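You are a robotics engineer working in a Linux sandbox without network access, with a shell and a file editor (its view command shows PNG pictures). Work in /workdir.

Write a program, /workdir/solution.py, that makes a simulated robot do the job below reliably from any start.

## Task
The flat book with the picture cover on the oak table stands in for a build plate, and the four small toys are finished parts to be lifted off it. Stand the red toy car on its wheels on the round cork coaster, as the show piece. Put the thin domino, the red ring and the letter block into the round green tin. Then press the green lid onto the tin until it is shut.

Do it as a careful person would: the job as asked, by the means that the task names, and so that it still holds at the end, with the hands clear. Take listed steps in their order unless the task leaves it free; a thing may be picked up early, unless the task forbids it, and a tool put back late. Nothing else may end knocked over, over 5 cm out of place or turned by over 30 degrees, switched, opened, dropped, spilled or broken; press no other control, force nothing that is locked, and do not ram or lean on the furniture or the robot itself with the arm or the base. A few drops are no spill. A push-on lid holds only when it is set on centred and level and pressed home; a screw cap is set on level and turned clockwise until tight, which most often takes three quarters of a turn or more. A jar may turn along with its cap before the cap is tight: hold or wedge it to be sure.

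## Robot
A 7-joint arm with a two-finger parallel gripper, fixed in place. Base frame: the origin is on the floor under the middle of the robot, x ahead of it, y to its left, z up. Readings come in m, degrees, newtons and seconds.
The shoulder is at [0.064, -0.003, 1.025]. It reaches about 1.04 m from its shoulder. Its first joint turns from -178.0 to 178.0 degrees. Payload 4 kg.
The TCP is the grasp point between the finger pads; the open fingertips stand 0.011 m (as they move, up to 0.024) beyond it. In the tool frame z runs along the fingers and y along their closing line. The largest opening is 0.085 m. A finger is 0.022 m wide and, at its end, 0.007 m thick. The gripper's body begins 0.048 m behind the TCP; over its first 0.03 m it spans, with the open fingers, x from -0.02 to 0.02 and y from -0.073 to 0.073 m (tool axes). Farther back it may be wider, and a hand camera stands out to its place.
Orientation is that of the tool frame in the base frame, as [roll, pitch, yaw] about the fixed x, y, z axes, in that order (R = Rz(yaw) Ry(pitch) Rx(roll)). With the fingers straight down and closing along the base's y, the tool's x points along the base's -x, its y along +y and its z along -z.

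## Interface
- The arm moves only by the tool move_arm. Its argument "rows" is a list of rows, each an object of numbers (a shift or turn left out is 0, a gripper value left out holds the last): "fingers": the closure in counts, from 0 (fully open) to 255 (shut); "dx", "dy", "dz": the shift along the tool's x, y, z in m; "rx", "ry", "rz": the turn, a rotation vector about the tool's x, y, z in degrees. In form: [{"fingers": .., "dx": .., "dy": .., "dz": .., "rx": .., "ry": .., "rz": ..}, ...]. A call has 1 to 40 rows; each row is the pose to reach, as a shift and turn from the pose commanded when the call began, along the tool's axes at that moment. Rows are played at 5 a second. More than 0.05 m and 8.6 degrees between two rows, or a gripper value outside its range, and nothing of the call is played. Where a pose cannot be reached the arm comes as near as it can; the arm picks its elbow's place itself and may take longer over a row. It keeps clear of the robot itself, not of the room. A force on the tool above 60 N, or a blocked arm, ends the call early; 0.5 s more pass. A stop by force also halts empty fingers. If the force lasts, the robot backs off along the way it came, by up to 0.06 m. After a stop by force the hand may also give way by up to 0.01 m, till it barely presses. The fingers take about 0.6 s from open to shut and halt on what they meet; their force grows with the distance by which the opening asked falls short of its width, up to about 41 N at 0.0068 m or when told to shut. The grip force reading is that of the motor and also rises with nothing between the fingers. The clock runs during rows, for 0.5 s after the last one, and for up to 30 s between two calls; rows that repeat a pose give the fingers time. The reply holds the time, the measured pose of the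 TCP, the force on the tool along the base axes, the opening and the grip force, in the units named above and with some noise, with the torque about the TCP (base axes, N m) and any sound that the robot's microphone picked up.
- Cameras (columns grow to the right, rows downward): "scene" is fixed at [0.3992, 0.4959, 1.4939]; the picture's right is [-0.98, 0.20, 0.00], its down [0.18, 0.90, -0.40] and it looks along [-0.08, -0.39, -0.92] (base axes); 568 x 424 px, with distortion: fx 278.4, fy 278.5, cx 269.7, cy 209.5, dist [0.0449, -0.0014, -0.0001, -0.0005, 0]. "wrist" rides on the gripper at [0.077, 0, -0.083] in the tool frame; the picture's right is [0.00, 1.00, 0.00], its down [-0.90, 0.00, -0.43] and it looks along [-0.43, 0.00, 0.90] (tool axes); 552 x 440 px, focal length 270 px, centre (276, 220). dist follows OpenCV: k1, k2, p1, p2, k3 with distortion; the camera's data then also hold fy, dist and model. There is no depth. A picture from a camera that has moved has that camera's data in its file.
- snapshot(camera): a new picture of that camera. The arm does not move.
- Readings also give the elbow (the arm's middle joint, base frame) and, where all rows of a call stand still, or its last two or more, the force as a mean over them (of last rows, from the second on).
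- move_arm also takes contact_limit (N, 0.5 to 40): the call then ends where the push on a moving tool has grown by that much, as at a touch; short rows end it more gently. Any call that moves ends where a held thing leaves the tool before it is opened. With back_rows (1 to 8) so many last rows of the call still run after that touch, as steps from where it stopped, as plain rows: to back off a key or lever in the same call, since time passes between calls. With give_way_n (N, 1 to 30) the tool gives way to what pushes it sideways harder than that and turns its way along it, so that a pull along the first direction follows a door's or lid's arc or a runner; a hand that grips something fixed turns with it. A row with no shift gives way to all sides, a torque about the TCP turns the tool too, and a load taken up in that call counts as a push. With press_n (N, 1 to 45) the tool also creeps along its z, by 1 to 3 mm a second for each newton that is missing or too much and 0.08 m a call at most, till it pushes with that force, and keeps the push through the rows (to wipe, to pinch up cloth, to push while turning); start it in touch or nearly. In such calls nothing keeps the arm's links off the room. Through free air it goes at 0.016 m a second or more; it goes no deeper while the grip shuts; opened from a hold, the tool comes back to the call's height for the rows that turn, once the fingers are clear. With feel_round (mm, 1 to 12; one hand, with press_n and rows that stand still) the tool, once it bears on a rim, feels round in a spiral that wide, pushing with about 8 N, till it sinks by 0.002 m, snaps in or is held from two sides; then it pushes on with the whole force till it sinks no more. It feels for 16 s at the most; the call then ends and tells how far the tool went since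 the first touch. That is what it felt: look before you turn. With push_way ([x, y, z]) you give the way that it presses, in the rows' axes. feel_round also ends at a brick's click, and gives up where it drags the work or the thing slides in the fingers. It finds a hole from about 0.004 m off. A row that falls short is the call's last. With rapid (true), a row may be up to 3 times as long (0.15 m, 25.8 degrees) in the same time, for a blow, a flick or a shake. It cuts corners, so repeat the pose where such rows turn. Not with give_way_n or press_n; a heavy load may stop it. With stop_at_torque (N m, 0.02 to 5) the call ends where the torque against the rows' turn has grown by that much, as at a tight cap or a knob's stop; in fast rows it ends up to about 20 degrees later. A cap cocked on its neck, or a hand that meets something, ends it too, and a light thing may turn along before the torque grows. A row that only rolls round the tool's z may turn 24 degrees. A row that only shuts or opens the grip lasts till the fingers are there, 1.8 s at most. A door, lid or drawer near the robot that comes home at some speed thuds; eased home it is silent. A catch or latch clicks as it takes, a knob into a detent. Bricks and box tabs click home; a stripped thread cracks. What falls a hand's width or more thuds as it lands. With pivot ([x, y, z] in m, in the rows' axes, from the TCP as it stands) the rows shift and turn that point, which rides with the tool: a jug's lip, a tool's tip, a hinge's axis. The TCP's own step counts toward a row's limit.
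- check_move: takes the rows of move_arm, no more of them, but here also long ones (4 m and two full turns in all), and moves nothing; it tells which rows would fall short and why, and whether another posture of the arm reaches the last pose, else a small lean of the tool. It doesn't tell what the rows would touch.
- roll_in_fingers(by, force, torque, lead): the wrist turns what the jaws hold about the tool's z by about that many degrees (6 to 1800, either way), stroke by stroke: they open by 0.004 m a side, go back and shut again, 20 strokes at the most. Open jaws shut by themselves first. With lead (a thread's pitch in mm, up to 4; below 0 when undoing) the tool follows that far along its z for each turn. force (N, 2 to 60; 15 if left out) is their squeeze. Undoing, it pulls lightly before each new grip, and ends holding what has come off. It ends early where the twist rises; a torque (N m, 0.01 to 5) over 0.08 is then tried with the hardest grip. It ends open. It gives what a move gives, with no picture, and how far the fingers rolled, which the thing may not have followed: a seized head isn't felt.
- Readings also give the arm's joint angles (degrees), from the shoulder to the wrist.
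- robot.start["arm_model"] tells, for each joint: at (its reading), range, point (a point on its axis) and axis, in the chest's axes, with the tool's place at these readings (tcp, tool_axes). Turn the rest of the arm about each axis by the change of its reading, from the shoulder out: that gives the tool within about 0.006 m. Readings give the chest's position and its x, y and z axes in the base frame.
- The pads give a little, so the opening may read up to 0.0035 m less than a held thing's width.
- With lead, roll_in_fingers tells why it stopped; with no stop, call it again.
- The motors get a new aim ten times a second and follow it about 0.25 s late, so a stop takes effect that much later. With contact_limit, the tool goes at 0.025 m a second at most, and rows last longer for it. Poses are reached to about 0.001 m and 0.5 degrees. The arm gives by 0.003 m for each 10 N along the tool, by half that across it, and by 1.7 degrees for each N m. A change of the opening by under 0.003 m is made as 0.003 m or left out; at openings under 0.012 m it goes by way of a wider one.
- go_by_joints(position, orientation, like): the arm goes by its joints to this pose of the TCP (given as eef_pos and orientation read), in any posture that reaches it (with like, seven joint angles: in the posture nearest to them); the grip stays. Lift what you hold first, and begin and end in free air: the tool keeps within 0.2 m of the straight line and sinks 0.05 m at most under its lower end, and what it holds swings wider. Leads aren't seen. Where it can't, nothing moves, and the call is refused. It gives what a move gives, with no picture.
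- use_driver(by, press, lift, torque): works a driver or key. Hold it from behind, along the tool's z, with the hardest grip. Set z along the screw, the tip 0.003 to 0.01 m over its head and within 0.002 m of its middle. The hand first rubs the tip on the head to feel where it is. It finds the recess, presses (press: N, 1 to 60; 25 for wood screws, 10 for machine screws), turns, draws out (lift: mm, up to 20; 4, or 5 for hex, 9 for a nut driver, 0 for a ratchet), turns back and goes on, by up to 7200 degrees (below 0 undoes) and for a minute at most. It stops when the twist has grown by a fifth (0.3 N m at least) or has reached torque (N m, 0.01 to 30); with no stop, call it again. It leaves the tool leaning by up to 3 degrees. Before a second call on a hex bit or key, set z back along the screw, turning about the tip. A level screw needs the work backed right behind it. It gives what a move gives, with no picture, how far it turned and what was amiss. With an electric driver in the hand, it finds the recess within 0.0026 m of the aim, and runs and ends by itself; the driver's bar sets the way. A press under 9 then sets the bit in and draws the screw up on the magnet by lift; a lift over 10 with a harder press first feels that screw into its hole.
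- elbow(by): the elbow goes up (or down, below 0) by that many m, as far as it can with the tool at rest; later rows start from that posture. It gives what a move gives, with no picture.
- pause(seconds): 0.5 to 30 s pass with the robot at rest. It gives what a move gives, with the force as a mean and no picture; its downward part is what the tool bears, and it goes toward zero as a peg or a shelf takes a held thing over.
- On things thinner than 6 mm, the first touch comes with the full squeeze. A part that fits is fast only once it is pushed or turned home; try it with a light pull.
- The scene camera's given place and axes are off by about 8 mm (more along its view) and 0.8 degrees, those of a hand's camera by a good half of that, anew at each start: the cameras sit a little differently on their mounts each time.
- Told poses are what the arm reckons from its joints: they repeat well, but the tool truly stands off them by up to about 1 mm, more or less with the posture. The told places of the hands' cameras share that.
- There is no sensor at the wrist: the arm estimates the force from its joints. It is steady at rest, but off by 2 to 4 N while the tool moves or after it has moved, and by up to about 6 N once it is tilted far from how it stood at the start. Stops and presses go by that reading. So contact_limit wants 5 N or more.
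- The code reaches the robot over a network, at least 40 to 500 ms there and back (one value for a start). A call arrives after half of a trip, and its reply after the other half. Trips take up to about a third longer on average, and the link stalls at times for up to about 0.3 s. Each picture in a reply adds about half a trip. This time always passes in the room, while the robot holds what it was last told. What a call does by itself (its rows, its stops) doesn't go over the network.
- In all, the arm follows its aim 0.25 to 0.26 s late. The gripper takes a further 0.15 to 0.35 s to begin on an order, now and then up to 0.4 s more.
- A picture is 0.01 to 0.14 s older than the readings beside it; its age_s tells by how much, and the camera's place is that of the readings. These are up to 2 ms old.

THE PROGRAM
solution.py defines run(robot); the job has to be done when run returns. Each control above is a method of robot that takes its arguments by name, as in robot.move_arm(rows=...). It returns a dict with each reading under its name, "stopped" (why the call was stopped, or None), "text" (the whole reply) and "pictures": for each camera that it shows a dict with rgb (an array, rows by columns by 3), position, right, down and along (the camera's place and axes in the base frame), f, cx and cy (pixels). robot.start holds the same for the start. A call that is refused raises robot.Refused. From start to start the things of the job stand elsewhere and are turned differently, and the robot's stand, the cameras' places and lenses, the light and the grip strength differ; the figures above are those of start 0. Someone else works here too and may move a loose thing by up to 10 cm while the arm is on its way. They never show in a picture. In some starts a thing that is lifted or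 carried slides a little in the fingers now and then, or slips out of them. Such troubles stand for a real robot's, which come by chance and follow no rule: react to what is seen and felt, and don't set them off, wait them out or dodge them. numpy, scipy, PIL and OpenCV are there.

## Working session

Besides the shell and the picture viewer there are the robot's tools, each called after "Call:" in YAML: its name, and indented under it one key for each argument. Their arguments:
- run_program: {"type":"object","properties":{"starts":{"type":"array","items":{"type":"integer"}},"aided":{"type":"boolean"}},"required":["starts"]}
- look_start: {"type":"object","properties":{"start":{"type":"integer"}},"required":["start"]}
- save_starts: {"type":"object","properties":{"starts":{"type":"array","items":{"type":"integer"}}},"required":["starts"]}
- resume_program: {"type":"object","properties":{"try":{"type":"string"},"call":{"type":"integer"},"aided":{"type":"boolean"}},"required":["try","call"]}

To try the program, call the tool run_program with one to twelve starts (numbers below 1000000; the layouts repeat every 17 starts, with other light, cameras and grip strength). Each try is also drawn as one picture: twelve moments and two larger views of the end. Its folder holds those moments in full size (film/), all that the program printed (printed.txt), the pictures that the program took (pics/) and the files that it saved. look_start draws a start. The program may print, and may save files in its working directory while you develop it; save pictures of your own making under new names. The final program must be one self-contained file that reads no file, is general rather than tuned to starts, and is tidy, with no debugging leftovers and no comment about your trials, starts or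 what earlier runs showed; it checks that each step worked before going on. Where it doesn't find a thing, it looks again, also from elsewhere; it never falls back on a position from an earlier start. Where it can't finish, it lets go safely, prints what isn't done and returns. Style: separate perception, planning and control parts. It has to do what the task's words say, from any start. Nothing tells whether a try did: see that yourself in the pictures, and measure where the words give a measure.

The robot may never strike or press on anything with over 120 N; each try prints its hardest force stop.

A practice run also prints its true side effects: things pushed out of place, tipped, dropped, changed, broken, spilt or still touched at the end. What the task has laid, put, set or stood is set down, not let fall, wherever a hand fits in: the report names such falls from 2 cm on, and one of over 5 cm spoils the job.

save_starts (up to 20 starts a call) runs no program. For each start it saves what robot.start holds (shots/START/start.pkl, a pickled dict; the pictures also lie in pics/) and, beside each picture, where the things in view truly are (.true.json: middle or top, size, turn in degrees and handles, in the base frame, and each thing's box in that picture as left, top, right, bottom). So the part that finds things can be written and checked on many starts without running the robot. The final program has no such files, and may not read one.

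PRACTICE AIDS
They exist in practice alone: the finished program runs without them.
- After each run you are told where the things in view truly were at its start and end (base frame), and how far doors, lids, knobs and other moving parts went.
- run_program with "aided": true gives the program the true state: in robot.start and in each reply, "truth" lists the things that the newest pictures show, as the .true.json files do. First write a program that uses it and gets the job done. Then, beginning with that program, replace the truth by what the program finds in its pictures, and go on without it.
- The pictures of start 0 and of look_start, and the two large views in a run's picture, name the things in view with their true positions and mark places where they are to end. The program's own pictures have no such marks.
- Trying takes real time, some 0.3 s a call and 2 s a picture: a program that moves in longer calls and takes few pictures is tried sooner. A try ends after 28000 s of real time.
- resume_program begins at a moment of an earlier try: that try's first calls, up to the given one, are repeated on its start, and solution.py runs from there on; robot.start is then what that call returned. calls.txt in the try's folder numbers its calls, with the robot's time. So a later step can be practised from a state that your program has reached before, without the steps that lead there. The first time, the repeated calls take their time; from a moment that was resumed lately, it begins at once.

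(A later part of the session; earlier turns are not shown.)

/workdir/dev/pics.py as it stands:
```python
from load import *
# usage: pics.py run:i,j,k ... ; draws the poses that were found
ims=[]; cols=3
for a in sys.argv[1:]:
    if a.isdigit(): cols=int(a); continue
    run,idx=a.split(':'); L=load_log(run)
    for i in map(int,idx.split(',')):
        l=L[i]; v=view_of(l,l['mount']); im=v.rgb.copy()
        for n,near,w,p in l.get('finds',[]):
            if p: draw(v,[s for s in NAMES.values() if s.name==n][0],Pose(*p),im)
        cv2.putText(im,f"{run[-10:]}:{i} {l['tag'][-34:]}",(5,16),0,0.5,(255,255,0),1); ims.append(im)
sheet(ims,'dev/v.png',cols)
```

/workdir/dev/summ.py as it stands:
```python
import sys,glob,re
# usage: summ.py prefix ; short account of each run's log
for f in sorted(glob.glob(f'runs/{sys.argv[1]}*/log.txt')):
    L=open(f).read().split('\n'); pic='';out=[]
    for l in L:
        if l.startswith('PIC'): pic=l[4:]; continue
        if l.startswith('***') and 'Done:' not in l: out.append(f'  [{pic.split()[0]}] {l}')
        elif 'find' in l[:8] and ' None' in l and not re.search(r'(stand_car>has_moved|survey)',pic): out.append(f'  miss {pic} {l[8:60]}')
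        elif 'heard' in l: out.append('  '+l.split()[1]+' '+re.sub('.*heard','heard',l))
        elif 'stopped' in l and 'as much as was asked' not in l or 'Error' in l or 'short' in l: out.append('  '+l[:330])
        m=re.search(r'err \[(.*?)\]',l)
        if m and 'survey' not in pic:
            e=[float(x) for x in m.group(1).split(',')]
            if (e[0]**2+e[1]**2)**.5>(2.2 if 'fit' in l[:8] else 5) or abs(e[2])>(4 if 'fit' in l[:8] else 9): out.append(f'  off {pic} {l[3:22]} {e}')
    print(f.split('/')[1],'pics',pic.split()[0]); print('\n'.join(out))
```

Call:
run_program:
  starts: [13,1,9,11,12,14,15,19,20,21,22,23]
  aided: true

```text
start 13: the program ran to its end; ended at 398 s after 210 calls; force stops 0; side effects: none; picture: runs/008_start13/film.png
truly, at the start (base frame, m): toy car middle [0.38, 0.225, 0.811], turned 90.0 degrees; coaster middle [0.455, 0.659, 0.763], turned 29.0 degrees; red ring middle [0.475, 0.31, 0.786], turned 90.0 degrees; games tin middle [0.453, 0.018, 0.802], turned 2.0 degrees; letter block middle [0.475, 0.19, 0.792], turned 90.0 degrees; domino middle [0.38, 0.335, 0.779], turned 90.0 degrees; front axle of the toy car middle [0.38, 0.261, 0.791], turned to -0.0 degrees (shut 0.0, open 360.0); rear axle of the toy car middle [0.38, 0.189, 0.791], turned to -0.0 degrees (shut 0.0, open 360.0); book middle [0.43, 0.26, 0.767], turned 90.0 degrees
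truly, at the end (base frame, m): toy car middle [0.455, 0.66, 0.802], turned 59.0 degrees; coaster middle [0.455, 0.659, 0.763], turned 29.0 degrees; games tin middle [0.454, 0.018, 0.802], turned 2.0 degrees; lid middle [0.454, 0.018, 0.848], turned 87.0 degrees; book middle [0.43, 0.26, 0.767], turned 90.0 degrees; teaspoon middle [0.64, -0.14, 0.767], turned 170.0 degrees
truly, parts that move: front axle of the toy car turns from 0 (shut) to 360 (open) degrees: -0 at the start, -0.4 to 7.1 on the way, 7.1 at the end; rear axle of the toy car turns from 0 (shut) to 360 (open) degrees: -0 at the start, -10 to -0 on the way, -8.8 at the end; remote power key slides from 0 (shut) to 2 (open) mm: -0 at the start, -0 to -0 on the way, -0 at the end; remote louder key slides from 0 (shut) to 2 (open) mm: -0 at the start, -0 to -0 on the way, -0 at the end; remote channel key slides from 0 (shut) to 2 (open) mm: -0 at the start, -0 to -0 on the way, -0 at the end; remote quieter key slides from 0 (shut) to 2 (open) mm: -0 at the start, -0 to -0 on the way, -0 at the end; remote mute key slides from 0 (shut) to 2 (open) mm: -0 at the start, -0 to -0 on the way, -0 at the end
Setback: the thing slipped out of the fingers.
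Setback: the fingers did not catch the domino.
Setback: the thing slipped out of the fingers.
Done: the car stands on the coaster, and the toys are in the shut tin.

start 1: the program ran to its end; ended at 296 s after 167 calls; force stops 0; side effects: none; picture: runs/008_start1/film.png
truly, at the start (base frame, m): toy car middle [0.38, 0.225, 0.811], turned 90.0 degrees; coaster middle [0.463, 0.464, 0.763], turned 130.0 degrees; red ring middle [0.475, 0.31, 0.786], turned 90.0 degrees; games tin middle [0.405, -0.222, 0.802], turned -120.0 degrees; letter block middle [0.475, 0.19, 0.792], turned 90.0 degrees; domino middle [0.38, 0.335, 0.779], turned 90.0 degrees; mug middle [0.65, -0.26, 0.807], turned -120.0 degrees; teaspoon middle [0.64, -0.14, 0.767], turned 170.0 degrees; mug middle [0.65, -0.42, 0.807], turned -70.0 degrees
truly, at the end (base frame, m): toy car middle [0.464, 0.465, 0.802], turned 49.0 degrees; coaster middle [0.463, 0.464, 0.763], turned 130.0 degrees; games tin middle [0.406, -0.223, 0.802], turned -120.0 degrees; book middle [0.43, 0.26, 0.767], turned 90.0 degrees; teaspoon middle [0.64, -0.14, 0.767], turned 170.0 degrees
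truly, parts that move: kettle lid turns from 0 (shut) to 82 (open) degrees: -0 at the start, -0 to -0 on the way, -0 at the end; rear axle of the toy car turns from 0 (shut) to 360 (open) degrees: -0 at the start, -0 to 1.8 on the way, 1.3 at the end; front axle of the toy car turns from 0 (shut) to 360 (open) degrees: -0 at the start, -0 to 1.7 on the way, 1.2 at the end; remote power key slides from 0 (shut) to 2 (open) mm: -0 at the start, -0 to -0 on the way, -0 at the end; remote louder key slides from 0 (shut) to 2 (open) mm: -0 at the start, -0 to -0 on the way, -0 at the end; remote channel key slides from 0 (shut) to 2 (open) mm: -0 at the start, -0 to -0 on the way, -0 at the end; remote quieter key slides from 0 (shut) to 2 (open) mm: -0 at the start, -0 to -0 on the way, -0 at the end; kettle switch turns from 0 (shut) to 14 (open) degrees: 0 at the start, 0 to 0 on the way, 0 at the end
Setback: the thing slipped out of the fingers.
Done: the car stands on the coaster, and the toys are in the shut tin.

start 9: the program ran to its end; ended at 257 s after 143 calls; force stops 0; side effects: none; picture: runs/008_start9/film.png
truly, at the start (base frame, m): toy car middle [0.43, 0.225, 0.811], turned 90.0 degrees; coaster middle [0.549, 0.539, 0.763], turned -168.0 degrees; red ring middle [0.525, 0.31, 0.786], turned 90.0 degrees; games tin middle [0.424, -0.117, 0.802], turned -120.0 degrees; letter block middle [0.525, 0.19, 0.792], turned 90.0 degrees; domino middle [0.43, 0.335, 0.779], turned 90.0 degrees; front axle of the toy car middle [0.43, 0.261, 0.791], turned to -0.0 degrees (shut 0.0, open 360.0); rear axle of the toy car middle [0.43, 0.189, 0.791], turned to -0.0 degrees (shut 0.0, open 360.0); book middle [0.48, 0.26, 0.767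], turned 90.0 degrees
truly, at the end (base frame, m): toy car middle [0.548, 0.539, 0.802], turned 48.0 degrees; coaster middle [0.549, 0.539, 0.763], turned -168.0 degrees; games tin middle [0.425, -0.118, 0.802], turned -120.0 degrees; book middle [0.48, 0.26, 0.767], turned 90.0 degrees; lid middle [0.426, -0.118, 0.847], turned 67.0 degrees; teaspoon middle [0.69, -0.14, 0.767], turned 170.0 degrees
truly, parts that move: front axle of the toy car turns from 0 (shut) to 360 (open) degrees: -0 at the start, -9.2 to -0 on the way, -9.2 at the end; rear axle of the toy car turns from 0 (shut) to 360 (open) degrees: -0 at the start, -6.6 to -0 on the way, -6.6 at the end; remote power key slides from 0 (shut) to 2 (open) mm: -0 at the start, -0 to -0 on the way, -0 at the end; right table drawer slides from 0 (shut) to 330 (open) mm: 0 at the start, 0 to 0 on the way, 0 at the end; left table drawer slides from 0 (shut) to 330 (open) mm: 0 at the start, 0 to 0 on the way, 0 at the end; remote louder key slides from 0 (shut) to 2 (open) mm: -0 at the start, -0 to -0 on the way, -0 at the end; remote channel key slides from 0 (shut) to 2 (open) mm: -0 at the start, -0 to -0 on the way, -0 at the end; remote quieter key slides from 0 (shut) to 2 (open) mm: -0 at the start, -0 to -0 on the way, -0 at the end
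Done: the car stands on the coaster, and the toys are in the shut tin.

start 11: the program ran to its end; ended at 643 s after 454 calls; force stops 0; side effects: domino was dropped, not set down; domino was let fall 15 cm into its place; picture: runs/008_start11/film.png
truly, at the start (base frame, m): toy car middle [0.48, 0.225, 0.811], turned 90.0 degrees; coaster middle [0.507, 0.603, 0.763], turned -169.0 degrees; red ring middle [0.575, 0.31, 0.786], turned 90.0 degrees; games tin middle [0.493, -0.058, 0.802], turned -155.0 degrees; letter block middle [0.575, 0.19, 0.792], turned 90.0 degrees; domino middle [0.48, 0.335, 0.779], turned 90.0 degrees
truly, at the end (base frame, m): toy car middle [0.507, 0.603, 0.802], turned 53.0 degrees; coaster middle [0.507, 0.603, 0.763], turned -169.0 degrees; red ring middle [0.575, 0.31, 0.786], turned 90.0 degrees; games tin middle [0.493, -0.058, 0.802], turned -155.0 degrees; letter block middle [0.575, 0.19, 0.792], turned 90.0 degrees; domino middle [0.484, 0.084, 0.764], turned 71.0 degrees; book middle [0.53, 0.26, 0.767], turned 90.0 degrees; lid middle [0.77, 0.06, 0.777], turned 90.0 degrees
truly, parts that move: rear axle of the toy car turns from 0 (shut) to 360 (open) degrees: -0 at the start, -9.4 to 0.2 on the way, -8.9 at the end; front axle of the toy car turns from 0 (shut) to 360 (open) degrees: -0 at the start, -0.2 to 3.6 on the way, 3.6 at the end; remote power key slides from 0 (shut) to 2 (open) mm: -0 at the start, -0 to -0 on the way, -0 at the end; right table drawer slides from 0 (shut) to 330 (open) mm: 0 at the start, 0 to 0 on the way, 0 at the end; left table drawer slides from 0 (shut) to 330 (open) mm: 0 at the start, 0 to 0 on the way, 0 at the end; remote channel key slides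 from 0 (shut) to 2 (open) mm: -0 at the start, -0 to -0 on the way, -0 at the end; remote louder key slides from 0 (shut) to 2 (open) mm: -0 at the start, -0 to -0 on the way, -0 at the end; remote mute key slides from 0 (shut) to 2 (open) mm: -0 at the start, -0 to -0 on the way, -0 at the end
Setback: the coaster can't be made out from close by.
Setback: the tin can't be made out from close by.
Setback: the thing slipped out of the fingers.
Setback: the tin can't be made out from close by.
Setback: the tin can't be made out from close by.
Setback: the tin can't be made out from close by.
Setback: the tin can't be made out from close by.
Setback: the tin can't be made out from close by.
Not done: putting the domino into the tin; putting the red ring into the tin; putting the letter block into the tin; shutting the tin.

start 12: the program ran to its end; ended at 248 s after 140 calls; force stops 0; side effects: none; picture: runs/008_start12/film.png
truly, at the start (base frame, m): toy car middle [0.48, 0.275, 0.811], turned 90.0 degrees; coaster middle [0.433, 0.513, 0.763], turned -41.0 degrees; red ring middle [0.575, 0.36, 0.786], turned 90.0 degrees; games tin middle [0.505, -0.072, 0.802], turned -53.0 degrees; letter block middle [0.575, 0.24, 0.792], turned 90.0 degrees; domino middle [0.48, 0.385, 0.779], turned 90.0 degrees; rear axle of the toy car middle [0.48, 0.239, 0.791], turned to -0.0 degrees (shut 0.0, open 360.0); front axle of the toy car middle [0.48, 0.311, 0.791], turned to -0.0 degrees (shut 0.0, open 360.0); book middle [0.53, 0.31, 0.767], turned 90.0 degrees; lid middle [0.77, 0.11, 0.777], turned 90.0 degrees
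truly, at the end (base frame, m): toy car middle [0.435, 0.514, 0.802], turned 54.0 degrees; coaster middle [0.433, 0.513, 0.763], turned -41.0 degrees; games tin middle [0.507, -0.072, 0.802], turned -53.0 degrees; lid middle [0.507, -0.072, 0.848], turned 72.0 degrees; book middle [0.53, 0.31, 0.767], turned 90.0 degrees; teaspoon middle [0.74, -0.09, 0.767], turned 170.0 degrees
truly, parts that move: rear axle of the toy car turns from 0 (shut) to 360 (open) degrees: -0 at the start, -0.1 to 0.9 on the way, 0.6 at the end; front axle of the toy car turns from 0 (shut) to 360 (open) degrees: -0 at the start, -1.4 to -0 on the way, -1.4 at the end; right table drawer slides from 0 (shut) to 330 (open) mm: 0 at the start, 0 to 0 on the way, 0 at the end; left table drawer slides from 0 (shut) to 330 (open) mm: 0 at the start, 0 to 0 on the way, 0 at the end
Done: the car stands on the coaster, and the toys are in the shut tin.

start 14: the program ran to its end; ended at 354 s after 190 calls; force stops 0; side effects: none; picture: runs/008_start14/film.png
truly, at the start (base frame, m): toy car middle [0.48, 0.225, 0.811], turned 90.0 degrees; coaster middle [0.562, 0.661, 0.763], turned -102.0 degrees; red ring middle [0.575, 0.31, 0.786], turned 90.0 degrees; games tin middle [0.471, -0.077, 0.802], turned 20.0 degrees; letter block middle [0.575, 0.19, 0.792], turned 90.0 degrees; domino middle [0.48, 0.335, 0.779], turned 90.0 degrees; rear axle of the toy car middle [0.48, 0.189, 0.791], turned to -0.0 degrees (shut 0.0, open 360.0)
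truly, at the end (base frame, m): toy car middle [0.561, 0.66, 0.802], turned 52.0 degrees; coaster middle [0.562, 0.661, 0.763], turned -102.0 degrees; games tin middle [0.472, -0.077, 0.802], turned 20.0 degrees; lid middle [0.472, -0.077, 0.848], turned 76.0 degrees; book middle [0.53, 0.26, 0.767], turned 90.0 degrees
truly, parts that move: rear axle of the toy car turns from 0 (shut) to 360 (open) degrees: -0 at the start, -9.8 to 7.1 on the way, -9.8 at the end; front axle of the toy car turns from 0 (shut) to 360 (open) degrees: -0 at the start, -7.3 to 7.8 on the way, -7.3 at the end; remote power key slides from 0 (shut) to 2 (open) mm: -0 at the start, -0 to -0 on the way, -0 at the end; right table drawer slides from 0 (shut) to 330 (open) mm: 0 at the start, 0 to 0 on the way, 0 at the end; left table drawer slides from 0 (shut) to 330 (open) mm: 0 at the start, 0 to 0 on the way, 0 at the end; remote channel key slides from 0 (shut) to 2 (open) mm: -0 at the start, -0 to -0 on the way, -0 at the end; remote louder key slides from 0 (shut) to 2 (open) mm: -0 at the start, -0 to -0 on the way, -0 at the end; remote mute key slides from 0 (shut) to 2 (open) mm: -0 at the start, -0 to -0 on the way, -0 at the end
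Setback: the toy car came to rest on nothing.
Done: the car stands on the coaster, and the toys are in the shut tin.

start 15: the program ran to its end; ended at 283 s after 149 calls; force stops 0; side effects: none; picture: runs/008_start15/film.png
truly, at the start (base frame, m): toy car middle [0.43, 0.275, 0.811], turned 90.0 degrees; coaster middle [0.499, 0.69, 0.763], turned 121.0 degrees; red ring middle [0.525, 0.36, 0.786], turned 90.0 degrees; games tin middle [0.427, -0.013, 0.802], turned 4.0 degrees; letter block middle [0.525, 0.24, 0.792], turned 90.0 degrees; domino middle [0.43, 0.385, 0.779], turned 90.0 degrees; front axle of the toy car middle [0.43, 0.311, 0.791], turned to -0.0 degrees (shut 0.0, open 360.0); rear axle of the toy car middle [0.43, 0.239, 0.791], turned to -0.0 degrees (shut 0.0, open 360.0); book middle [0.48, 0.31, 0.767], turned 90.0 degrees
truly, at the end (base frame, m): toy car middle [0.499, 0.693, 0.802], turned 58.0 degrees; coaster middle [0.499, 0.69, 0.763], turned 121.0 degrees; games tin middle [0.429, -0.013, 0.802], turned 4.0 degrees; lid middle [0.429, -0.013, 0.848], turned 79.0 degrees; book middle [0.48, 0.31, 0.767], turned 90.0 degrees; teaspoon middle [0.69, -0.09, 0.767], turned 170.0 degrees
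truly, parts that move: front axle of the toy car turns from 0 (shut) to 360 (open) degrees: -0 at the start, -0 to 8.8 on the way, 8.8 at the end; rear axle of the toy car turns from 0 (shut) to 360 (open) degrees: -0 at the start, -0 to 9.7 on the way, 9.7 at the end; remote power key slides from 0 (shut) to 2 (open) mm: -0 at the start, -0 to -0 on the way, -0 at the end; remote louder key slides from 0 (shut) to 2 (open) mm: -0 at the start, -0 to -0 on the way, -0 at the end; right table drawer slides from 0 (shut) to 330 (open) mm: 0 at the start, 0 to 0 on the way, 0 at the end; left table drawer slides from 0 (shut) to 330 (open) mm: 0 at the start, 0 to 0 on the way, 0 at the end; remote channel key slides from 0 (shut) to 2 (open) mm: -0 at the start, -0 to -0 on the way, -0 at the end; remote quieter key slides from 0 (shut) to 2 (open) mm: -0 at the start, -0 to -0 on the way, -0 at the end
Done: the car stands on the coaster, and the toys are in the shut tin.

start 19: the program ran to its end; ended at 407 s after 230 calls; force stops 0; side effects: none; picture: runs/008_start19/film.png
truly, at the start (base frame, m): toy car middle [0.48, 0.225, 0.811], turned 90.0 degrees; coaster middle [0.526, 0.604, 0.763], turned -99.0 degrees; red ring middle [0.575, 0.31, 0.786], turned 90.0 degrees; games tin middle [0.47, -0.155, 0.802], turned -29.0 degrees; letter block middle [0.575, 0.19, 0.792], turned 90.0 degrees; domino middle [0.48, 0.335, 0.779], turned 90.0 degrees; rear axle of the toy car middle [0.48, 0.189, 0.791], turned to -0.0 degrees (shut 0.0, open 360.0); front axle of the toy car middle [0.48, 0.261, 0.791], turned to -0.0 degrees (shut 0.0, open 360.0); book middle [0.53, 0.26, 0.767], turned 90.0 degrees; lid middle [0.77, 0.06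, 0.777], turned 90.0 degrees; teaspoon middle [0.74, -0.14, 0.767], turned 170.0 degrees; right table drawer middle [0.56, -0.1, 0.65], slid to 0.0 (shut 0.0, open 0.33)
truly, at the end (base frame, m): toy car middle [0.525, 0.603, 0.802], turned 52.0 degrees; coaster middle [0.526, 0.604, 0.763], turned -99.0 degrees; games tin middle [0.471, -0.155, 0.802], turned -29.0 degrees; book middle [0.53, 0.26, 0.767], turned 90.0 degrees; lid middle [0.471, -0.155, 0.848], turned 60.0 degrees
truly, parts that move: rear axle of the toy car turns from 0 (shut) to 360 (open) degrees: -0 at the start, -7 to 0.4 on the way, -7 at the end; front axle of the toy car turns from 0 (shut) to 360 (open) degrees: -0 at the start, -9.2 to 0.9 on the way, -9.2 at the end; right table drawer slides from 0 (shut) to 330 (open) mm: 0 at the start, 0 to 0 on the way, 0 at the end; remote power key slides from 0 (shut) to 2 (open) mm: -0 at the start, -0 to -0 on the way, -0 at the end; remote louder key slides from 0 (shut) to 2 (open) mm: -0 at the start, -0 to -0 on the way, -0 at the end; remote quieter key slides from 0 (shut) to 2 (open) mm: -0 at the start, -0 to -0 on the way, -0 at the end; remote channel key slides from 0 (shut) to 2 (open) mm: -0 at the start, -0 to -0 on the way, -0 at the end; remote mute key slides from 0 (shut) to 2 (open) mm: -0 at the start, -0 to -0 on the way, -0 at the end
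Setback: the thing slipped out of the fingers.
Setback: the thing slipped out of the fingers.
Setback: the thing slipped out of the fingers.
Setback: the thing slipped out of the fingers.
Setback: the thing slipped out of the fingers.
Done: the car stands on the coaster, and the toys are in the shut tin.

start 20: the program ran to its end; ended at 286 s after 165 calls; force stops 0; side effects: none; picture: runs/008_start20/film.png
truly, at the start (base frame, m): toy car middle [0.43, 0.275, 0.811], turned 90.0 degrees; coaster middle [0.418, 0.52, 0.763], turned 57.0 degrees; red ring middle [0.525, 0.36, 0.786], turned 90.0 degrees; games tin middle [0.423, -0.11, 0.802], turned -8.0 degrees; letter block middle [0.525, 0.24, 0.792], turned 90.0 degrees; domino middle [0.43, 0.385, 0.779], turned 90.0 degrees; front axle of the toy car middle [0.43, 0.311, 0.791], turned to -0.0 degrees (shut 0.0, open 360.0); rear axle of the toy car middle [0.43, 0.239, 0.791], turned to -0.0 degrees (shut 0.0, open 360.0); book middle [0.48, 0.31, 0.767], turned 90.0 degrees
truly, at the end (base frame, m): toy car middle [0.419, 0.52, 0.802], turned 55.0 degrees; coaster middle [0.418, 0.52, 0.763], turned 57.0 degrees; games tin middle [0.424, -0.111, 0.802], turned -8.0 degrees; lid middle [0.424, -0.111, 0.848], turned 64.0 degrees; book middle [0.48, 0.31, 0.767], turned 90.0 degrees; teaspoon middle [0.69, -0.09, 0.767], turned 170.0 degrees
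truly, parts that move: front axle of the toy car turns from 0 (shut) to 360 (open) degrees: -0 at the start, -2.1 to -0 on the way, -1.5 at the end; rear axle of the toy car turns from 0 (shut) to 360 (open) degrees: -0 at the start, -9.5 to -0 on the way, -8.9 at the end; kettle lid turns from 0 (shut) to 82 (open) degrees: -0 at the start, -0 to -0 on the way, -0 at the end; remote power key slides from 0 (shut) to 2 (open) mm: -0 at the start, -0 to -0 on the way, -0 at the end; remote louder key slides from 0 (shut) to 2 (open) mm: -0 at the start, -0 to -0 on the way, -0 at the end; remote quieter key slides from 0 (shut) to 2 (open) mm: -0 at the start, -0 to -0 on the way, -0 at the end; remote channel key slides from 0 (shut) to 2 (open) mm: -0 at the start, -0 to -0 on the way, -0 at the end; remote mute key slides from 0 (shut) to 2 (open) mm: -0 at the start, -0 to -0 on the way, -0 at the end
Done: the car stands on the coaster, and the toys are in the shut tin.

start 21: the program ran to its end; ended at 334 s after 165 calls; force stops 0; side effects: none; picture: runs/008_start21/film.png
truly, at the start (base frame, m): toy car middle [0.43, 0.175, 0.811], turned 90.0 degrees; coaster middle [0.369, 0.448, 0.763], turned -171.0 degrees; red ring middle [0.525, 0.26, 0.786], turned 90.0 degrees; games tin middle [0.407, -0.068, 0.802], turned 105.0 degrees; letter block middle [0.525, 0.14, 0.792], turned 90.0 degrees; domino middle [0.43, 0.285, 0.779], turned 90.0 degrees; teaspoon middle [0.69, -0.19, 0.767], turned 170.0 degrees
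truly, at the end (base frame, m): toy car middle [0.368, 0.448, 0.802], turned 56.0 degrees; coaster middle [0.369, 0.448, 0.763], turned -171.0 degrees; games tin middle [0.408, -0.068, 0.802], turned 105.0 degrees; book middle [0.48, 0.21, 0.767], turned 90.0 degrees; lid middle [0.408, -0.068, 0.848], turned 78.0 degrees
truly, parts that move: rear axle of the toy car turns from 0 (shut) to 360 (open) degrees: -0 at the start, -0 to 0.7 on the way, 0.4 at the end; front axle of the toy car turns from 0 (shut) to 360 (open) degrees: -0 at the start, -0 to 1.4 on the way, 1.1 at the end; remote power key slides from 0 (shut) to 2 (open) mm: -0 at the start, -0 to -0 on the way, -0 at the end; remote louder key slides from 0 (shut) to 2 (open) mm: -0 at the start, -0 to -0 on the way, -0 at the end; right table drawer slides from 0 (shut) to 330 (open) mm: 0 at the start, 0 to 0 on the way, 0 at the end; left table drawer slides from 0 (shut) to 330 (open) mm: 0 at the start, 0 to 0 on the way, 0 at the end
Setback: the thing slipped out of the fingers.
Done: the car stands on the coaster, and the toys are in the shut tin.

start 22: the program ran to its end; ended at 610 s after 351 calls; force stops 0; side effects: none; picture: runs/008_start22/film.png
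truly, at the start (base frame, m): toy car middle [0.48, 0.225, 0.811], turned 90.0 degrees; coaster middle [0.72, 0.473, 0.763], turned -113.0 degrees; red ring middle [0.575, 0.31, 0.786], turned 90.0 degrees; games tin middle [0.497, -0.116, 0.802], turned -125.0 degrees; letter block middle [0.575, 0.19, 0.792], turned 90.0 degrees; domino middle [0.48, 0.335, 0.779], turned 90.0 degrees
truly, at the end (base frame, m): toy car middle [0.719, 0.473, 0.802], turned 36.0 degrees; coaster middle [0.72, 0.473, 0.763], turned -114.0 degrees; red ring middle [0.575, 0.31, 0.786], turned 90.0 degrees; games tin middle [0.497, -0.116, 0.802], turned -125.0 degrees; letter block middle [0.575, 0.19, 0.792], turned 90.0 degrees; domino middle [0.478, 0.333, 0.779], turned 88.0 degrees; book middle [0.53, 0.26, 0.767], turned 90.0 degrees; lid middle [0.77, 0.06, 0.777], turned 90.0 degrees
truly, parts that move: rear axle of the toy car turns from 0 (shut) to 360 (open) degrees: -0 at the start, -0 to 9.3 on the way, 9.3 at the end; front axle of the toy car turns from 0 (shut) to 360 (open) degrees: -0 at the start, -0 to 8.9 on the way, 8.9 at the end; remote power key slides from 0 (shut) to 2 (open) mm: -0 at the start, -0 to -0 on the way, -0 at the end; remote louder key slides from 0 (shut) to 2 (open) mm: -0 at the start, -0 to -0 on the way, -0 at the end; right table drawer slides from 0 (shut) to 330 (open) mm: 0 at the start, 0 to 0 on the way, 0 at the end; remote quieter key slides from 0 (shut) to 2 (open) mm: -0 at the start, -0 to -0 on the way, -0 at the end; remote channel key slides from 0 (shut) to 2 (open) mm: -0 at the start, -0 to -0 on the way, -0 at the end; remote mute key slides from 0 (shut) to 2 (open) mm: -0 at the start, -0 to -0 on the way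, -0 at the end
Setback: the tin can't be made out from close by.
Setback: the tin can't be made out from close by.
Setback: the tin can't be made out from close by.
Setback: the tin can't be made out from close by.
Setback: the tin can't be made out from close by.
Setback: the tin can't be made out from close by.
Not done: putting the domino into the tin; putting the red ring into the tin; putting the letter block into the tin; shutting the tin.

start 23: the program ran to its end; ended at 326 s after 152 calls; force stops 0; side effects: none; picture: runs/008_start23/film.png
truly, at the start (base frame, m): toy car middle [0.38, 0.275, 0.811], turned 90.0 degrees; coaster middle [0.332, 0.639, 0.763], turned -112.0 degrees; red ring middle [0.475, 0.36, 0.786], turned 90.0 degrees; games tin middle [0.362, -0.132, 0.802], turned -102.0 degrees; letter block middle [0.475, 0.24, 0.792], turned 90.0 degrees; domino middle [0.38, 0.385, 0.779], turned 90.0 degrees; teaspoon middle [0.64, -0.09, 0.767], turned 170.0 degrees; rear axle of the toy car middle [0.38, 0.239, 0.791], turned to -0.0 degrees (shut 0.0, open 360.0); lid middle [0.67, 0.11, 0.777], turned 90.0 degrees; mug middle [0.65, -0.21, 0.807], turned -120.0 degrees; front axle of the toy car middle [0.38, 0.311, 0.791], turned to -0.0 degrees (shut 0.0, open 360.0)
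truly, at the end (base frame, m): toy car middle [0.332, 0.64, 0.802], turned 67.0 degrees; coaster middle [0.332, 0.639, 0.763], turned -112.0 degrees; games tin middle [0.363, -0.134, 0.802], turned -102.0 degrees; book middle [0.43, 0.31, 0.767], turned 90.0 degrees; teaspoon middle [0.64, -0.09, 0.767], turned 170.0 degrees; lid middle [0.363, -0.134, 0.848], turned 56.0 degrees; tumbler middle [0.87, 0.07, 0.806], turned -90.0 degrees
truly, parts that move: rear axle of the toy car turns from 0 (shut) to 360 (open) degrees: -0 at the start, -0 to 8.9 on the way, 8.9 at the end; front axle of the toy car turns from 0 (shut) to 360 (open) degrees: -0 at the start, -0 to 9.6 on the way, 9.6 at the end; kettle lid turns from 0 (shut) to 82 (open) degrees: -0 at the start, -0 to -0 on the way, -0 at the end; kettle switch turns from 0 (shut) to 14 (open) degrees: 0 at the start, 0 to 0 on the way, 0 at the end; remote power key slides from 0 (shut) to 2 (open) mm: -0 at the start, -0 to -0 on the way, -0 at the end; right table drawer slides from 0 (shut) to 330 (open) mm: 0 at the start, 0 to 0 on the way, 0 at the end; left table drawer slides from 0 (shut) to 330 (open) mm: 0 at the start, 0 to 0 on the way, 0 at the end
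Done: the car stands on the coaster, and the toys are in the shut tin.
```

```bash
cd /workdir; for s in 13 1 9 12 14 15 19 20 21 23; do python dev/summ.py 008_start$s/ 2>/dev/null| head -0; done; sed -i "s#runs/{sys.argv\[1\]}\*/log.txt#runs/{sys.argv[1]}/log.txt#" dev/summ.py; for s in 13 1 9 12 14 15 19 20 21 23; do python dev/summ.py 008_start$s | cut -c1-170; done
```

```text
008_start13 pics 52
    63.4 stand_car>approach:coaster>travel n3  p=[0.3801, 0.2175, 0.8743] h=90.1 t=29.9 F=[0.2, -1.3, -0.4] w=0.0255 ['stopped in row 3: the held thing left the tool; the
  [8] *** Setback: the thing slipped out of the fingers.
  miss 9 car_is_standing>locate:car>look_from coaster None TRUE [0.455, 0.659, 0.76] 29.0 0 (0.1s)
  miss 18 stow:domino>pick:domino>measure:domino>locate:domino>look_from domino None TRUE [0.38, 0.335, 0.775] 90.0 0 (0.7s)
  miss 19 stow:domino>pick:domino>measure:domino>locate:domino>look_from domino None TRUE [0.38, 0.335, 0.775] 90.0 0 (0.9s)
  miss 22 stow:domino>pick:domino>has_moved:domino domino None TRUE [0.373, 0.261, 0.775] 89.0 0 (0.4s)
  [22] *** Setback: the fingers did not catch the domino.
  miss 23 is_stowed:domino>locate:domino>look_from domino None TRUE [0.373, 0.261, 0.775] 89.0 0 (0.9s)
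  miss 24 is_stowed:domino>locate:domino>look_from tin None TRUE [0.453, 0.018, 0.76] 2.0 0 (0.1s)
   216.5 stow:domino>pick:domino n5  p=[0.3743, 0.261, 0.8295] h=73.5 t=0.3 F=[1.3, -0.5, -0.8] w=0.0 ['stopped in row 5: the held thing left the tool; the commanded pose
  [28] *** Setback: the thing slipped out of the fingers.
  miss 29 is_stowed:domino>locate:domino>look_from tin None TRUE [0.453, 0.018, 0.76] 2.0 0 (0.1s)
  shut_tin heard: snap']
008_start1 pics 40
   147.4 stow:ring>approach:tin>travel n23  p=[0.4632, 0.2235, 0.8883] h=14.3 t=0.3 F=[1.6, 1.3, -0.7] w=0.0149 ['stopped in row 5: the held thing left the tool; the comm
  [19] *** Setback: the thing slipped out of the fingers.
  miss 20 is_stowed:ring>locate:ring>look_from tin None TRUE [0.405, -0.222, 0.76] -120.0 0 (0.2s)
  shut_tin heard: snap']
008_start9 pics 36
  miss 18 is_stowed:domino>locate:domino>look_from domino None TRUE [0.467, -0.131, 0.764] -19.0 0 (0.5
  shut_tin heard: snap']
008_start12 pics 33
  off 26 is_stowed:block>locate:block>look_from find letter block [ [1.0, -1.1, 14.9]
  shut_tin heard: snap']
008_start14 pics 41
  [10] *** Setback: the toy car came to rest on nothing.
  miss 11 car_is_standing>locate:car>look_from coaster None TRUE [0.562, 0.661, 0.76] -102.0 0 (0.1
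   150.6 car_is_standing>locate:car>look_from n6  p=[0.5406, 0.6343, 1.054] h=52.8 t=25.1 F=[1.6, 0.7, -2.8] w=0.0853 ['out of reach, approached as far as the arm can: ro
   151.3 car_is_standing>locate:car>look_from n3  p=[0.5407, 0.6342, 1.056] h=52.8 t=25.1 F=[1.5, 0.8, -3.2] w=0.0853 ['out of reach, approached as far as the arm can: ro
   152.1 car_is_standing>locate:car>look_from n3  p=[0.5408, 0.6343, 1.0569] h=52.8 t=25.1 F=[1.6, 0.8, -2.9] w=0.0853 ['out of reach, approached as far as the arm can: r
  miss 23 is_stowed:domino>locate:domino>look_from domino None TRUE [0.516, -0.085, 0.764] -10.0 0 (0.7
  off 34 is_stowed:block>locate:block>look_from find letter block [ [4.4, 0.6, 16.9]
  shut_tin heard: snap']
008_start15 pics 35
  miss 17 is_stowed:domino>locate:domino>look_from tin None TRUE [0.427, -0.013, 0.76] 4.0 0 (0.2s)
  shut_tin heard: snap']
008_start19 pics 59
  stow:domino>approach:tin>travel heard: thud', 'stopped in row 8: the held thing left the tool; the commanded pose is now the measured one']
  [14] *** Setback: the thing slipped out of the fingers.
  miss 15 is_stowed:domino>locate:domino>look_from domino None TRUE [0.489, 0.209, 0.775] 61.0 0 (0.6s)
  miss 16 is_stowed:domino>locate:domino>look_from tin None TRUE [0.47, -0.155, 0.76] -29.0 0 (0.2s)
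   231.0 stow:block>approach:tin>travel n4  p=[0.575, 0.1901, 0.8937] h=0.3 t=0.2 F=[-0.9, 1.7, 1.1] w=0.0228 ['stopped in row 4: the held thing left the tool; the comman
  [30] *** Setback: the thing slipped out of the fingers.
  miss 31 is_stowed:block>locate:block>look_from tin None TRUE [0.47, -0.155, 0.76] -29.0 0 (0.2s)
  off 37 is_stowed:block>locate:block>look_from find letter block [ [0.3, -1.4, 15.7]
  shut_tin>travel heard: thud', 'stopped in row 7: the held thing left the tool; the commanded pose is now the measured one']
  [41] *** Setback: the thing slipped out of the fingers.
   323.8 shut_tin>pick:lid n5  p=[0.6903, 0.0057, 0.8328] h=0.3 t=0.8 F=[0.5, 1.2, -0.6] w=0.0 ['stopped in row 5: the held thing left the tool; the commanded pose is now
  [46] *** Setback: the thing slipped out of the fingers.
   348.5 shut_tin>travel n5  p=[0.6909, 0.0056, 0.9055] h=0.8 t=0.5 F=[2.1, -0.1, 2.1] w=0.0 ['stopped in row 5: the held thing left the tool; the commanded pose is now t
  [51] *** Setback: the thing slipped out of the fingers.
  off 57 shut_tin>regard_load fit1 lid [0.4683, - [-1.7, -1.8, 0.9]
  shut_tin heard: snap']
008_start20 pics 46
  miss 16 is_stowed:domino>locate:domino>look_from domino None TRUE [0.468, -0.125, 0.764] -17.0 0 (0.8
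  miss 21 stow:ring>approach:tin tin None TRUE [0.423, -0.11, 0.76] -8.0 0 (0.2s)
  miss 23 stow:ring>approach:tin tin None TRUE [0.423, -0.11, 0.76] -8.0 0 (0.1s)
  miss 25 stow:ring>approach:tin tin None TRUE [0.423, -0.11, 0.76] -8.0 0 (0.1s)
  miss 27 stow:ring>approach:tin tin None TRUE [0.423, -0.11, 0.76] -8.0 0 (0.2s)
  miss 29 stow:ring>approach:tin tin None TRUE [0.423, -0.11, 0.76] -8.0 0 (0.2s)
  miss 36 stow:block>approach:tin tin None TRUE [0.423, -0.11, 0.76] -8.0 0 (0.2s)
  shut_tin heard: snap']
008_start21 pics 41
   176.8 stow:ring>approach:tin>travel n4  p=[0.5253, 0.2595, 0.8878] h=29.1 t=0.2 F=[-1.7, 0.4, -0.5] w=0.002 ['stopped in row 4: the held thing left the tool; the comma
  [20] *** Setback: the thing slipped out of the fingers.
  miss 21 is_stowed:ring>locate:ring>look_from tin None TRUE [0.407, -0.068, 0.76] 105.0 0 (0.2s)
  miss 31 stow:block>approach:tin tin None TRUE [0.407, -0.068, 0.76] 105.0 0 (0.2s)
  shut_tin heard: snap']
008_start23 pics 37
  miss 16 is_stowed:domino>locate:domino>look_from domino None TRUE [0.404, -0.152, 0.764] -24.0 0 (0.6
   152.1 stow:ring>pick:ring>measure:ring>locate:ring>look_from>travel n15  p=[0.3537, -0.0858, 0.917] h=20.1 t=37.1 F=[0.4, 1.3, -1.1] w=0.0852 ['out of reach, approache
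   157.8 stow:ring>pick:ring>measure:ring>locate:ring>look_from>travel n12  p=[0.3596, -0.0676, 0.9178] h=21.6 t=36.4 F=[-0.1, 1.9, 0.0] w=0.0852 ['out of reach, approach
   158.8 stow:ring>pick:ring>measure:ring>locate:ring>look_from>travel n12  p=[0.3646, -0.051, 0.9182] h=22.4 t=35.4 F=[0.2, -0.5, 0.2] w=0.0852 ['out of reach, approache
  off 19 stow:ring>pick:ring>measure:ring find red ring [0.40 [6.9, -1.3, -0.1]
  miss 29 is_stowed:block>locate:block>look_from tin None TRUE [0.362, -0.132, 0.76] -102.0 0 (0.2s)
  shut_tin heard: snap']
```

```bash
cd /workdir; grep -A1 "PIC.*approach\|PIC.*locate:\(tin\|coaster\)" runs/008_start11/log.txt | grep -v "^--" | paste - - | cut -c1-190 | head -24;  grep -A1 "PIC.*approach\|PIC.*locate:\(tin\|coaster\)" runs/008_start22/log.txt | grep -v "^--" | paste - - | cut -c1-190 | head -8
```

```text
PIC 9 stand_car>approach:coaster	   find coaster None TRUE [0.507, 0.603, 0.76] -169.0 0 (0.1s)
PIC 10 stand_car>approach:coaster>locate:coaster>look_from	   find coaster None TRUE [0.507, 0.603, 0.76] -169.0 0 (0.1s)
PIC 11 stand_car>approach:coaster>locate:coaster>look_from	   find coaster None TRUE [0.507, 0.603, 0.76] -169.0 0 (0.1s)
PIC 12 stand_car>approach:coaster>locate:coaster>look_from	   find coaster None TRUE [0.507, 0.603, 0.76] -169.0 0 (0.1s)
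PIC 13 stand_car>approach:coaster>locate:coaster>look_from	   find coaster [0.5082, 0.6009, 0.76] yaw -7.4 tilt 0.0 err [1.2, -2.1, -0.0] tyaw -169.0 ttilt 0 (0.1s)
PIC 14 stand_car>approach:coaster	   find coaster None TRUE [0.507, 0.603, 0.76] -169.0 0 (0.1s)
PIC 15 stand_car>approach:coaster>locate:coaster>look_from	   find coaster None TRUE [0.507, 0.603, 0.76] -169.0 0 (0.1s)
PIC 16 stand_car>approach:coaster>locate:coaster>look_from	   find coaster None TRUE [0.507, 0.603, 0.76] -169.0 0 (0.1s)
PIC 17 stand_car>approach:coaster>locate:coaster>look_from	   find coaster None TRUE [0.507, 0.603, 0.76] -169.0 0 (0.1s)
PIC 18 stand_car>approach:coaster>locate:coaster>look_from	   find coaster [0.5082, 0.6011, 0.76] yaw 6.3 tilt 0.0 err [1.2, -1.9, -0.0] tyaw -169.0 ttilt 0 (0.1s)
PIC 19 stand_car>approach:coaster	   find coaster None TRUE [0.507, 0.603, 0.76] -169.0 0 (0.1s)
PIC 20 stand_car>approach:coaster>locate:coaster>look_from	   find coaster None TRUE [0.507, 0.603, 0.76] -169.0 0 (0.1s)
PIC 21 stand_car>approach:coaster>locate:coaster>look_from	   find coaster None TRUE [0.507, 0.603, 0.76] -169.0 0 (0.1s)
PIC 22 stand_car>approach:coaster>locate:coaster>look_from	   find coaster None TRUE [0.507, 0.603, 0.76] -169.0 0 (0.2s)
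PIC 23 stand_car>approach:coaster>locate:coaster>look_from	   find coaster [0.5083, 0.6012, 0.76] yaw -6.6 tilt 0.0 err [1.3, -1.8, -0.0] tyaw -169.0 ttilt 0 (0.1s)
PIC 24 stand_car>approach:coaster	   find coaster None TRUE [0.507, 0.603, 0.76] -169.0 0 (0.1s)
PIC 25 stand_car>approach:coaster>locate:coaster>look_from	   find coaster None TRUE [0.507, 0.603, 0.76] -169.0 0 (0.1s)
PIC 26 stand_car>approach:coaster>locate:coaster>look_from	   find coaster None TRUE [0.507, 0.603, 0.76] -169.0 0 (0.1s)
PIC 27 stand_car>approach:coaster>locate:coaster>look_from	   find coaster None TRUE [0.507, 0.603, 0.76] -169.0 0 (0.1s)
PIC 28 stand_car>approach:coaster>locate:coaster>look_from	   find coaster [0.5081, 0.6015, 0.76] yaw -2.6 tilt 0.0 err [1.1, -1.5, -0.0] tyaw -169.0 ttilt 0 (0.1s)
PIC 29 stand_car>approach:coaster	   find coaster None TRUE [0.507, 0.603, 0.76] -169.0 0 (0.1s)
PIC 30 stand_car>approach:coaster>locate:coaster>look_from	   find coaster None TRUE [0.507, 0.603, 0.76] -169.0 0 (0.1s)
PIC 31 stand_car>approach:coaster>locate:coaster>look_from	   find coaster None TRUE [0.507, 0.603, 0.76] -169.0 0 (0.1s)
PIC 32 stand_car>approach:coaster>locate:coaster>look_from	   find coaster None TRUE [0.507, 0.603, 0.76] -169.0 0 (0.1s)
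PIC 9 stand_car>approach:coaster	   find coaster [0.7188, 0.4727, 0.76] yaw -4.8 tilt 0.0 err [-1.2, -0.3, -0.0] tyaw -113.0 ttilt 0 (0.1s)
PIC 15 stow:domino>approach:tin	   find tin None TRUE [0.497, -0.116, 0.76] -125.0 0 (0.1s)
PIC 16 stow:domino>approach:tin>locate:tin>look_from	   find tin [0.4989, -0.1161, 0.7599] yaw -2.7 tilt 0.0 err [1.9, -0.1, 0.4] tyaw -125.0 ttilt 0 (0.2s)
PIC 17 stow:domino>approach:tin	   find tin None TRUE [0.497, -0.116, 0.76] -125.0 0 (0.2s)
PIC 18 stow:domino>approach:tin>locate:tin>look_from	   find tin [0.4991, -0.1161, 0.7599] yaw 11.0 tilt 0.0 err [2.1, -0.1, 0.4] tyaw -125.0 ttilt 0 (0.2s)
PIC 19 stow:domino>approach:tin	   find tin None TRUE [0.497, -0.116, 0.76] -125.0 0 (0.2s)
PIC 20 stow:domino>approach:tin>locate:tin>look_from	   find tin [0.499, -0.116, 0.7599] yaw 6.3 tilt 0.0 err [2.0, -0.0, 0.4] tyaw -125.0 ttilt 0 (0.2s)
PIC 21 stow:domino>approach:tin	   find tin None TRUE [0.497, -0.116, 0.76] -125.0 0 (0.2s)
```

```bash
cd /workdir; grep -n -B9 -A22 "slipped" runs/008_start11/log.txt | cut -c1-230; python dev/pics.py 008_start11:9,10,13 008_start22:15,16 008_start20:21,36 008_start21:31 008_start23:19
```

```text
239- 256.2 stow:domino>approach:tin>travel n5  p=[0.5383, -0.0661, 0.8937] h=-7.7 t=0.1 F=[-0.5, 0.2, 0.3] w=0.024 
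240-PIC 63 stow:domino>approach:tin
241-   find tin None TRUE [0.493, -0.058, 0.76] -155.0 0 (0.2s)
242- 258.1 stow:domino>approach:tin>locate:tin>look_from>travel n5  p=[0.4788, -0.0585, 0.9528] h=-7.9 t=15.2 F=[0.0, 0.2, -1.0] w=0.024 
243-PIC 64 stow:domino>approach:tin>locate:tin>look_from
244-   find tin [0.4938, -0.0604, 0.7599] yaw -1.5 tilt 0.0 err [0.8, -2.4, 0.4] tyaw -155.0 ttilt 0 (0.2s)
245-*** Setback: the tin can't be made out from close by.
246- 260.3 recover n6  p=[0.4787, -0.0586, 0.9725] h=-7.9 t=15.2 F=[-0.6, 1.3, -1.2] w=0.024 
247- 262.3 recover>travel n20  p=[0.4803, 0.0902, 0.9433] h=29.6 t=9.2 F=[-1.1, -0.9, 0.4] w=0.0 ['heard: thud', 'stopped in row 8: the held thing left the tool; the commanded pose is now the measured one']
248:*** Setback: the thing slipped out of the fingers.
249- 263.3 recover n2  p=[0.4808, 0.0909, 0.9535] h=29.6 t=9.2 F=[-0.3, -0.3, -0.3] w=0.0 
250- 264.9 is_stowed:domino n2  p=[0.4804, 0.0908, 0.9531] h=29.5 t=9.1 F=[-0.6, -2.2, -1.6] w=0.0853 ['mean force: [-0.63, -1.8, -1.24]']
251- 266.7 is_stowed:domino>locate:domino>look_from>travel n6  p=[0.4514, 0.0847, 0.8881] h=12.4 t=24.9 F=[-0.4, -0.1, 0.1] w=0.0853 
252-PIC 65 is_stowed:domino>locate:domino>look_from
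253-   find domino [0.4825, 0.0823, 0.7597] yaw 39.4 tilt 0.0 err [1.5, -1.7, -0.3] tyaw 40.0 ttilt 0 (0.7s)
254-   find tin None TRUE [0.493, -0.058, 0.76] -155.0 0 (0.2s)
255- 269.5 is_stowed:domino>locate:tin>look_from>travel n6  p=[0.4791, -0.0597, 0.9514] h=-7.9 t=15.3 F=[0.5, -0.8, -0.4] w=0.0853 
256-PIC 66 is_stowed:domino>locate:tin>look_from
257-   find tin [0.4934, -0.0604, 0.7599] yaw -7.3 tilt 0.0 err [0.4, -2.4, 0.4] tyaw -155.0 ttilt 0 (0.2s)
258- 271.5 stow:domino>pick:domino>measure:domino>locate:domino>look_from>travel n5  p=[0.4499, 0.0762, 0.8887] h=10.6 t=24.8 F=[-0.8, -0.2, 0.2] w=0.0853 
259- 272.5 stow:domino>pick:domino>measure:domino>locate:domino>look_from>travel n2  p=[0.45, 0.0763, 0.8709] h=11.3 t=24.7 F=[-0.6, -0.2, -1.4] w=0.0853 
260-PIC 67 stow:domino>pick:domino>measure:domino>locate:domino>look_from
261-   find domino [0.4829, 0.0823, 0.7572] yaw 39.2 tilt 0.0 err [1.9, -1.7, -2.8] tyaw 40.0 ttilt 0 (0.5s)
262- 274.1 stow:domino>pick:domino>measure:domino>travel n2  p=[0.4504, 0.0763, 0.8884] h=11.3 t=24.8 F=[0.9, -0.9, -0.9] w=0.0853 
263- 277.4 stow:domino>pick:domino>measure:domino>travel n13  p=[0.4827, 0.0817, 0.888] h=69.1 t=0.4 F=[0.8, -1.4, -0.9] w=0.0853 
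264- 278.6 stow:domino>pick:domino>measure:domino>travel n3  p=[0.4825, 0.0826, 0.8317] h=69.6 t=0.1 F=[-1.7, 0.5, -1.4] w=0.0853 
265-PIC 68 stow:domino>pick:domino>measure:domino
266-   find domino [0.4825, 0.0832, 0.7587] yaw 40.1 tilt 0.0 err [1.5, -0.8, -1.3] tyaw 40.0 ttilt 0 (0.4s)
267-   fit2 domino [0.4825, 0.0823, 0.7569] yaw 39.7 tilt 0.0 sup 0.88 seen 1.00 guess [0.4825, 0.0832, 0.7587] yaw 40.1 tilt 0.0 err [1.5, -1.7, -3.1] tyaw 40.0 ttilt 0
268- 280.7 stow:domino>pick:domino n2  p=[0.4827, 0.0827, 0.8317] h=69.6 t=0.1 F=[-1.7, 0.8, -1.6] w=0.0553 ['mean force: [-1.69, 0.53, -1.52]']
269- 283.5 stow:domino>pick:domino>straddle:domino n11 contact_limit=8 p=[0.4822, 0.0822, 0.7861] h=69.6 t=0.1 F=[-0.5, 0.5, 0.0] w=0.0553 
270- 286.3 stow:domino>pick:domino>straddle:domino n18 contact_limit=5 p=[0.4827, 0.0826, 0.7799] h=69.6 t=0.1 F=[0.4, 0.0, 0.7] w=0.0553 ["stopped in row 11: the force on the tool changed by as much as was asked; the commanded po
```

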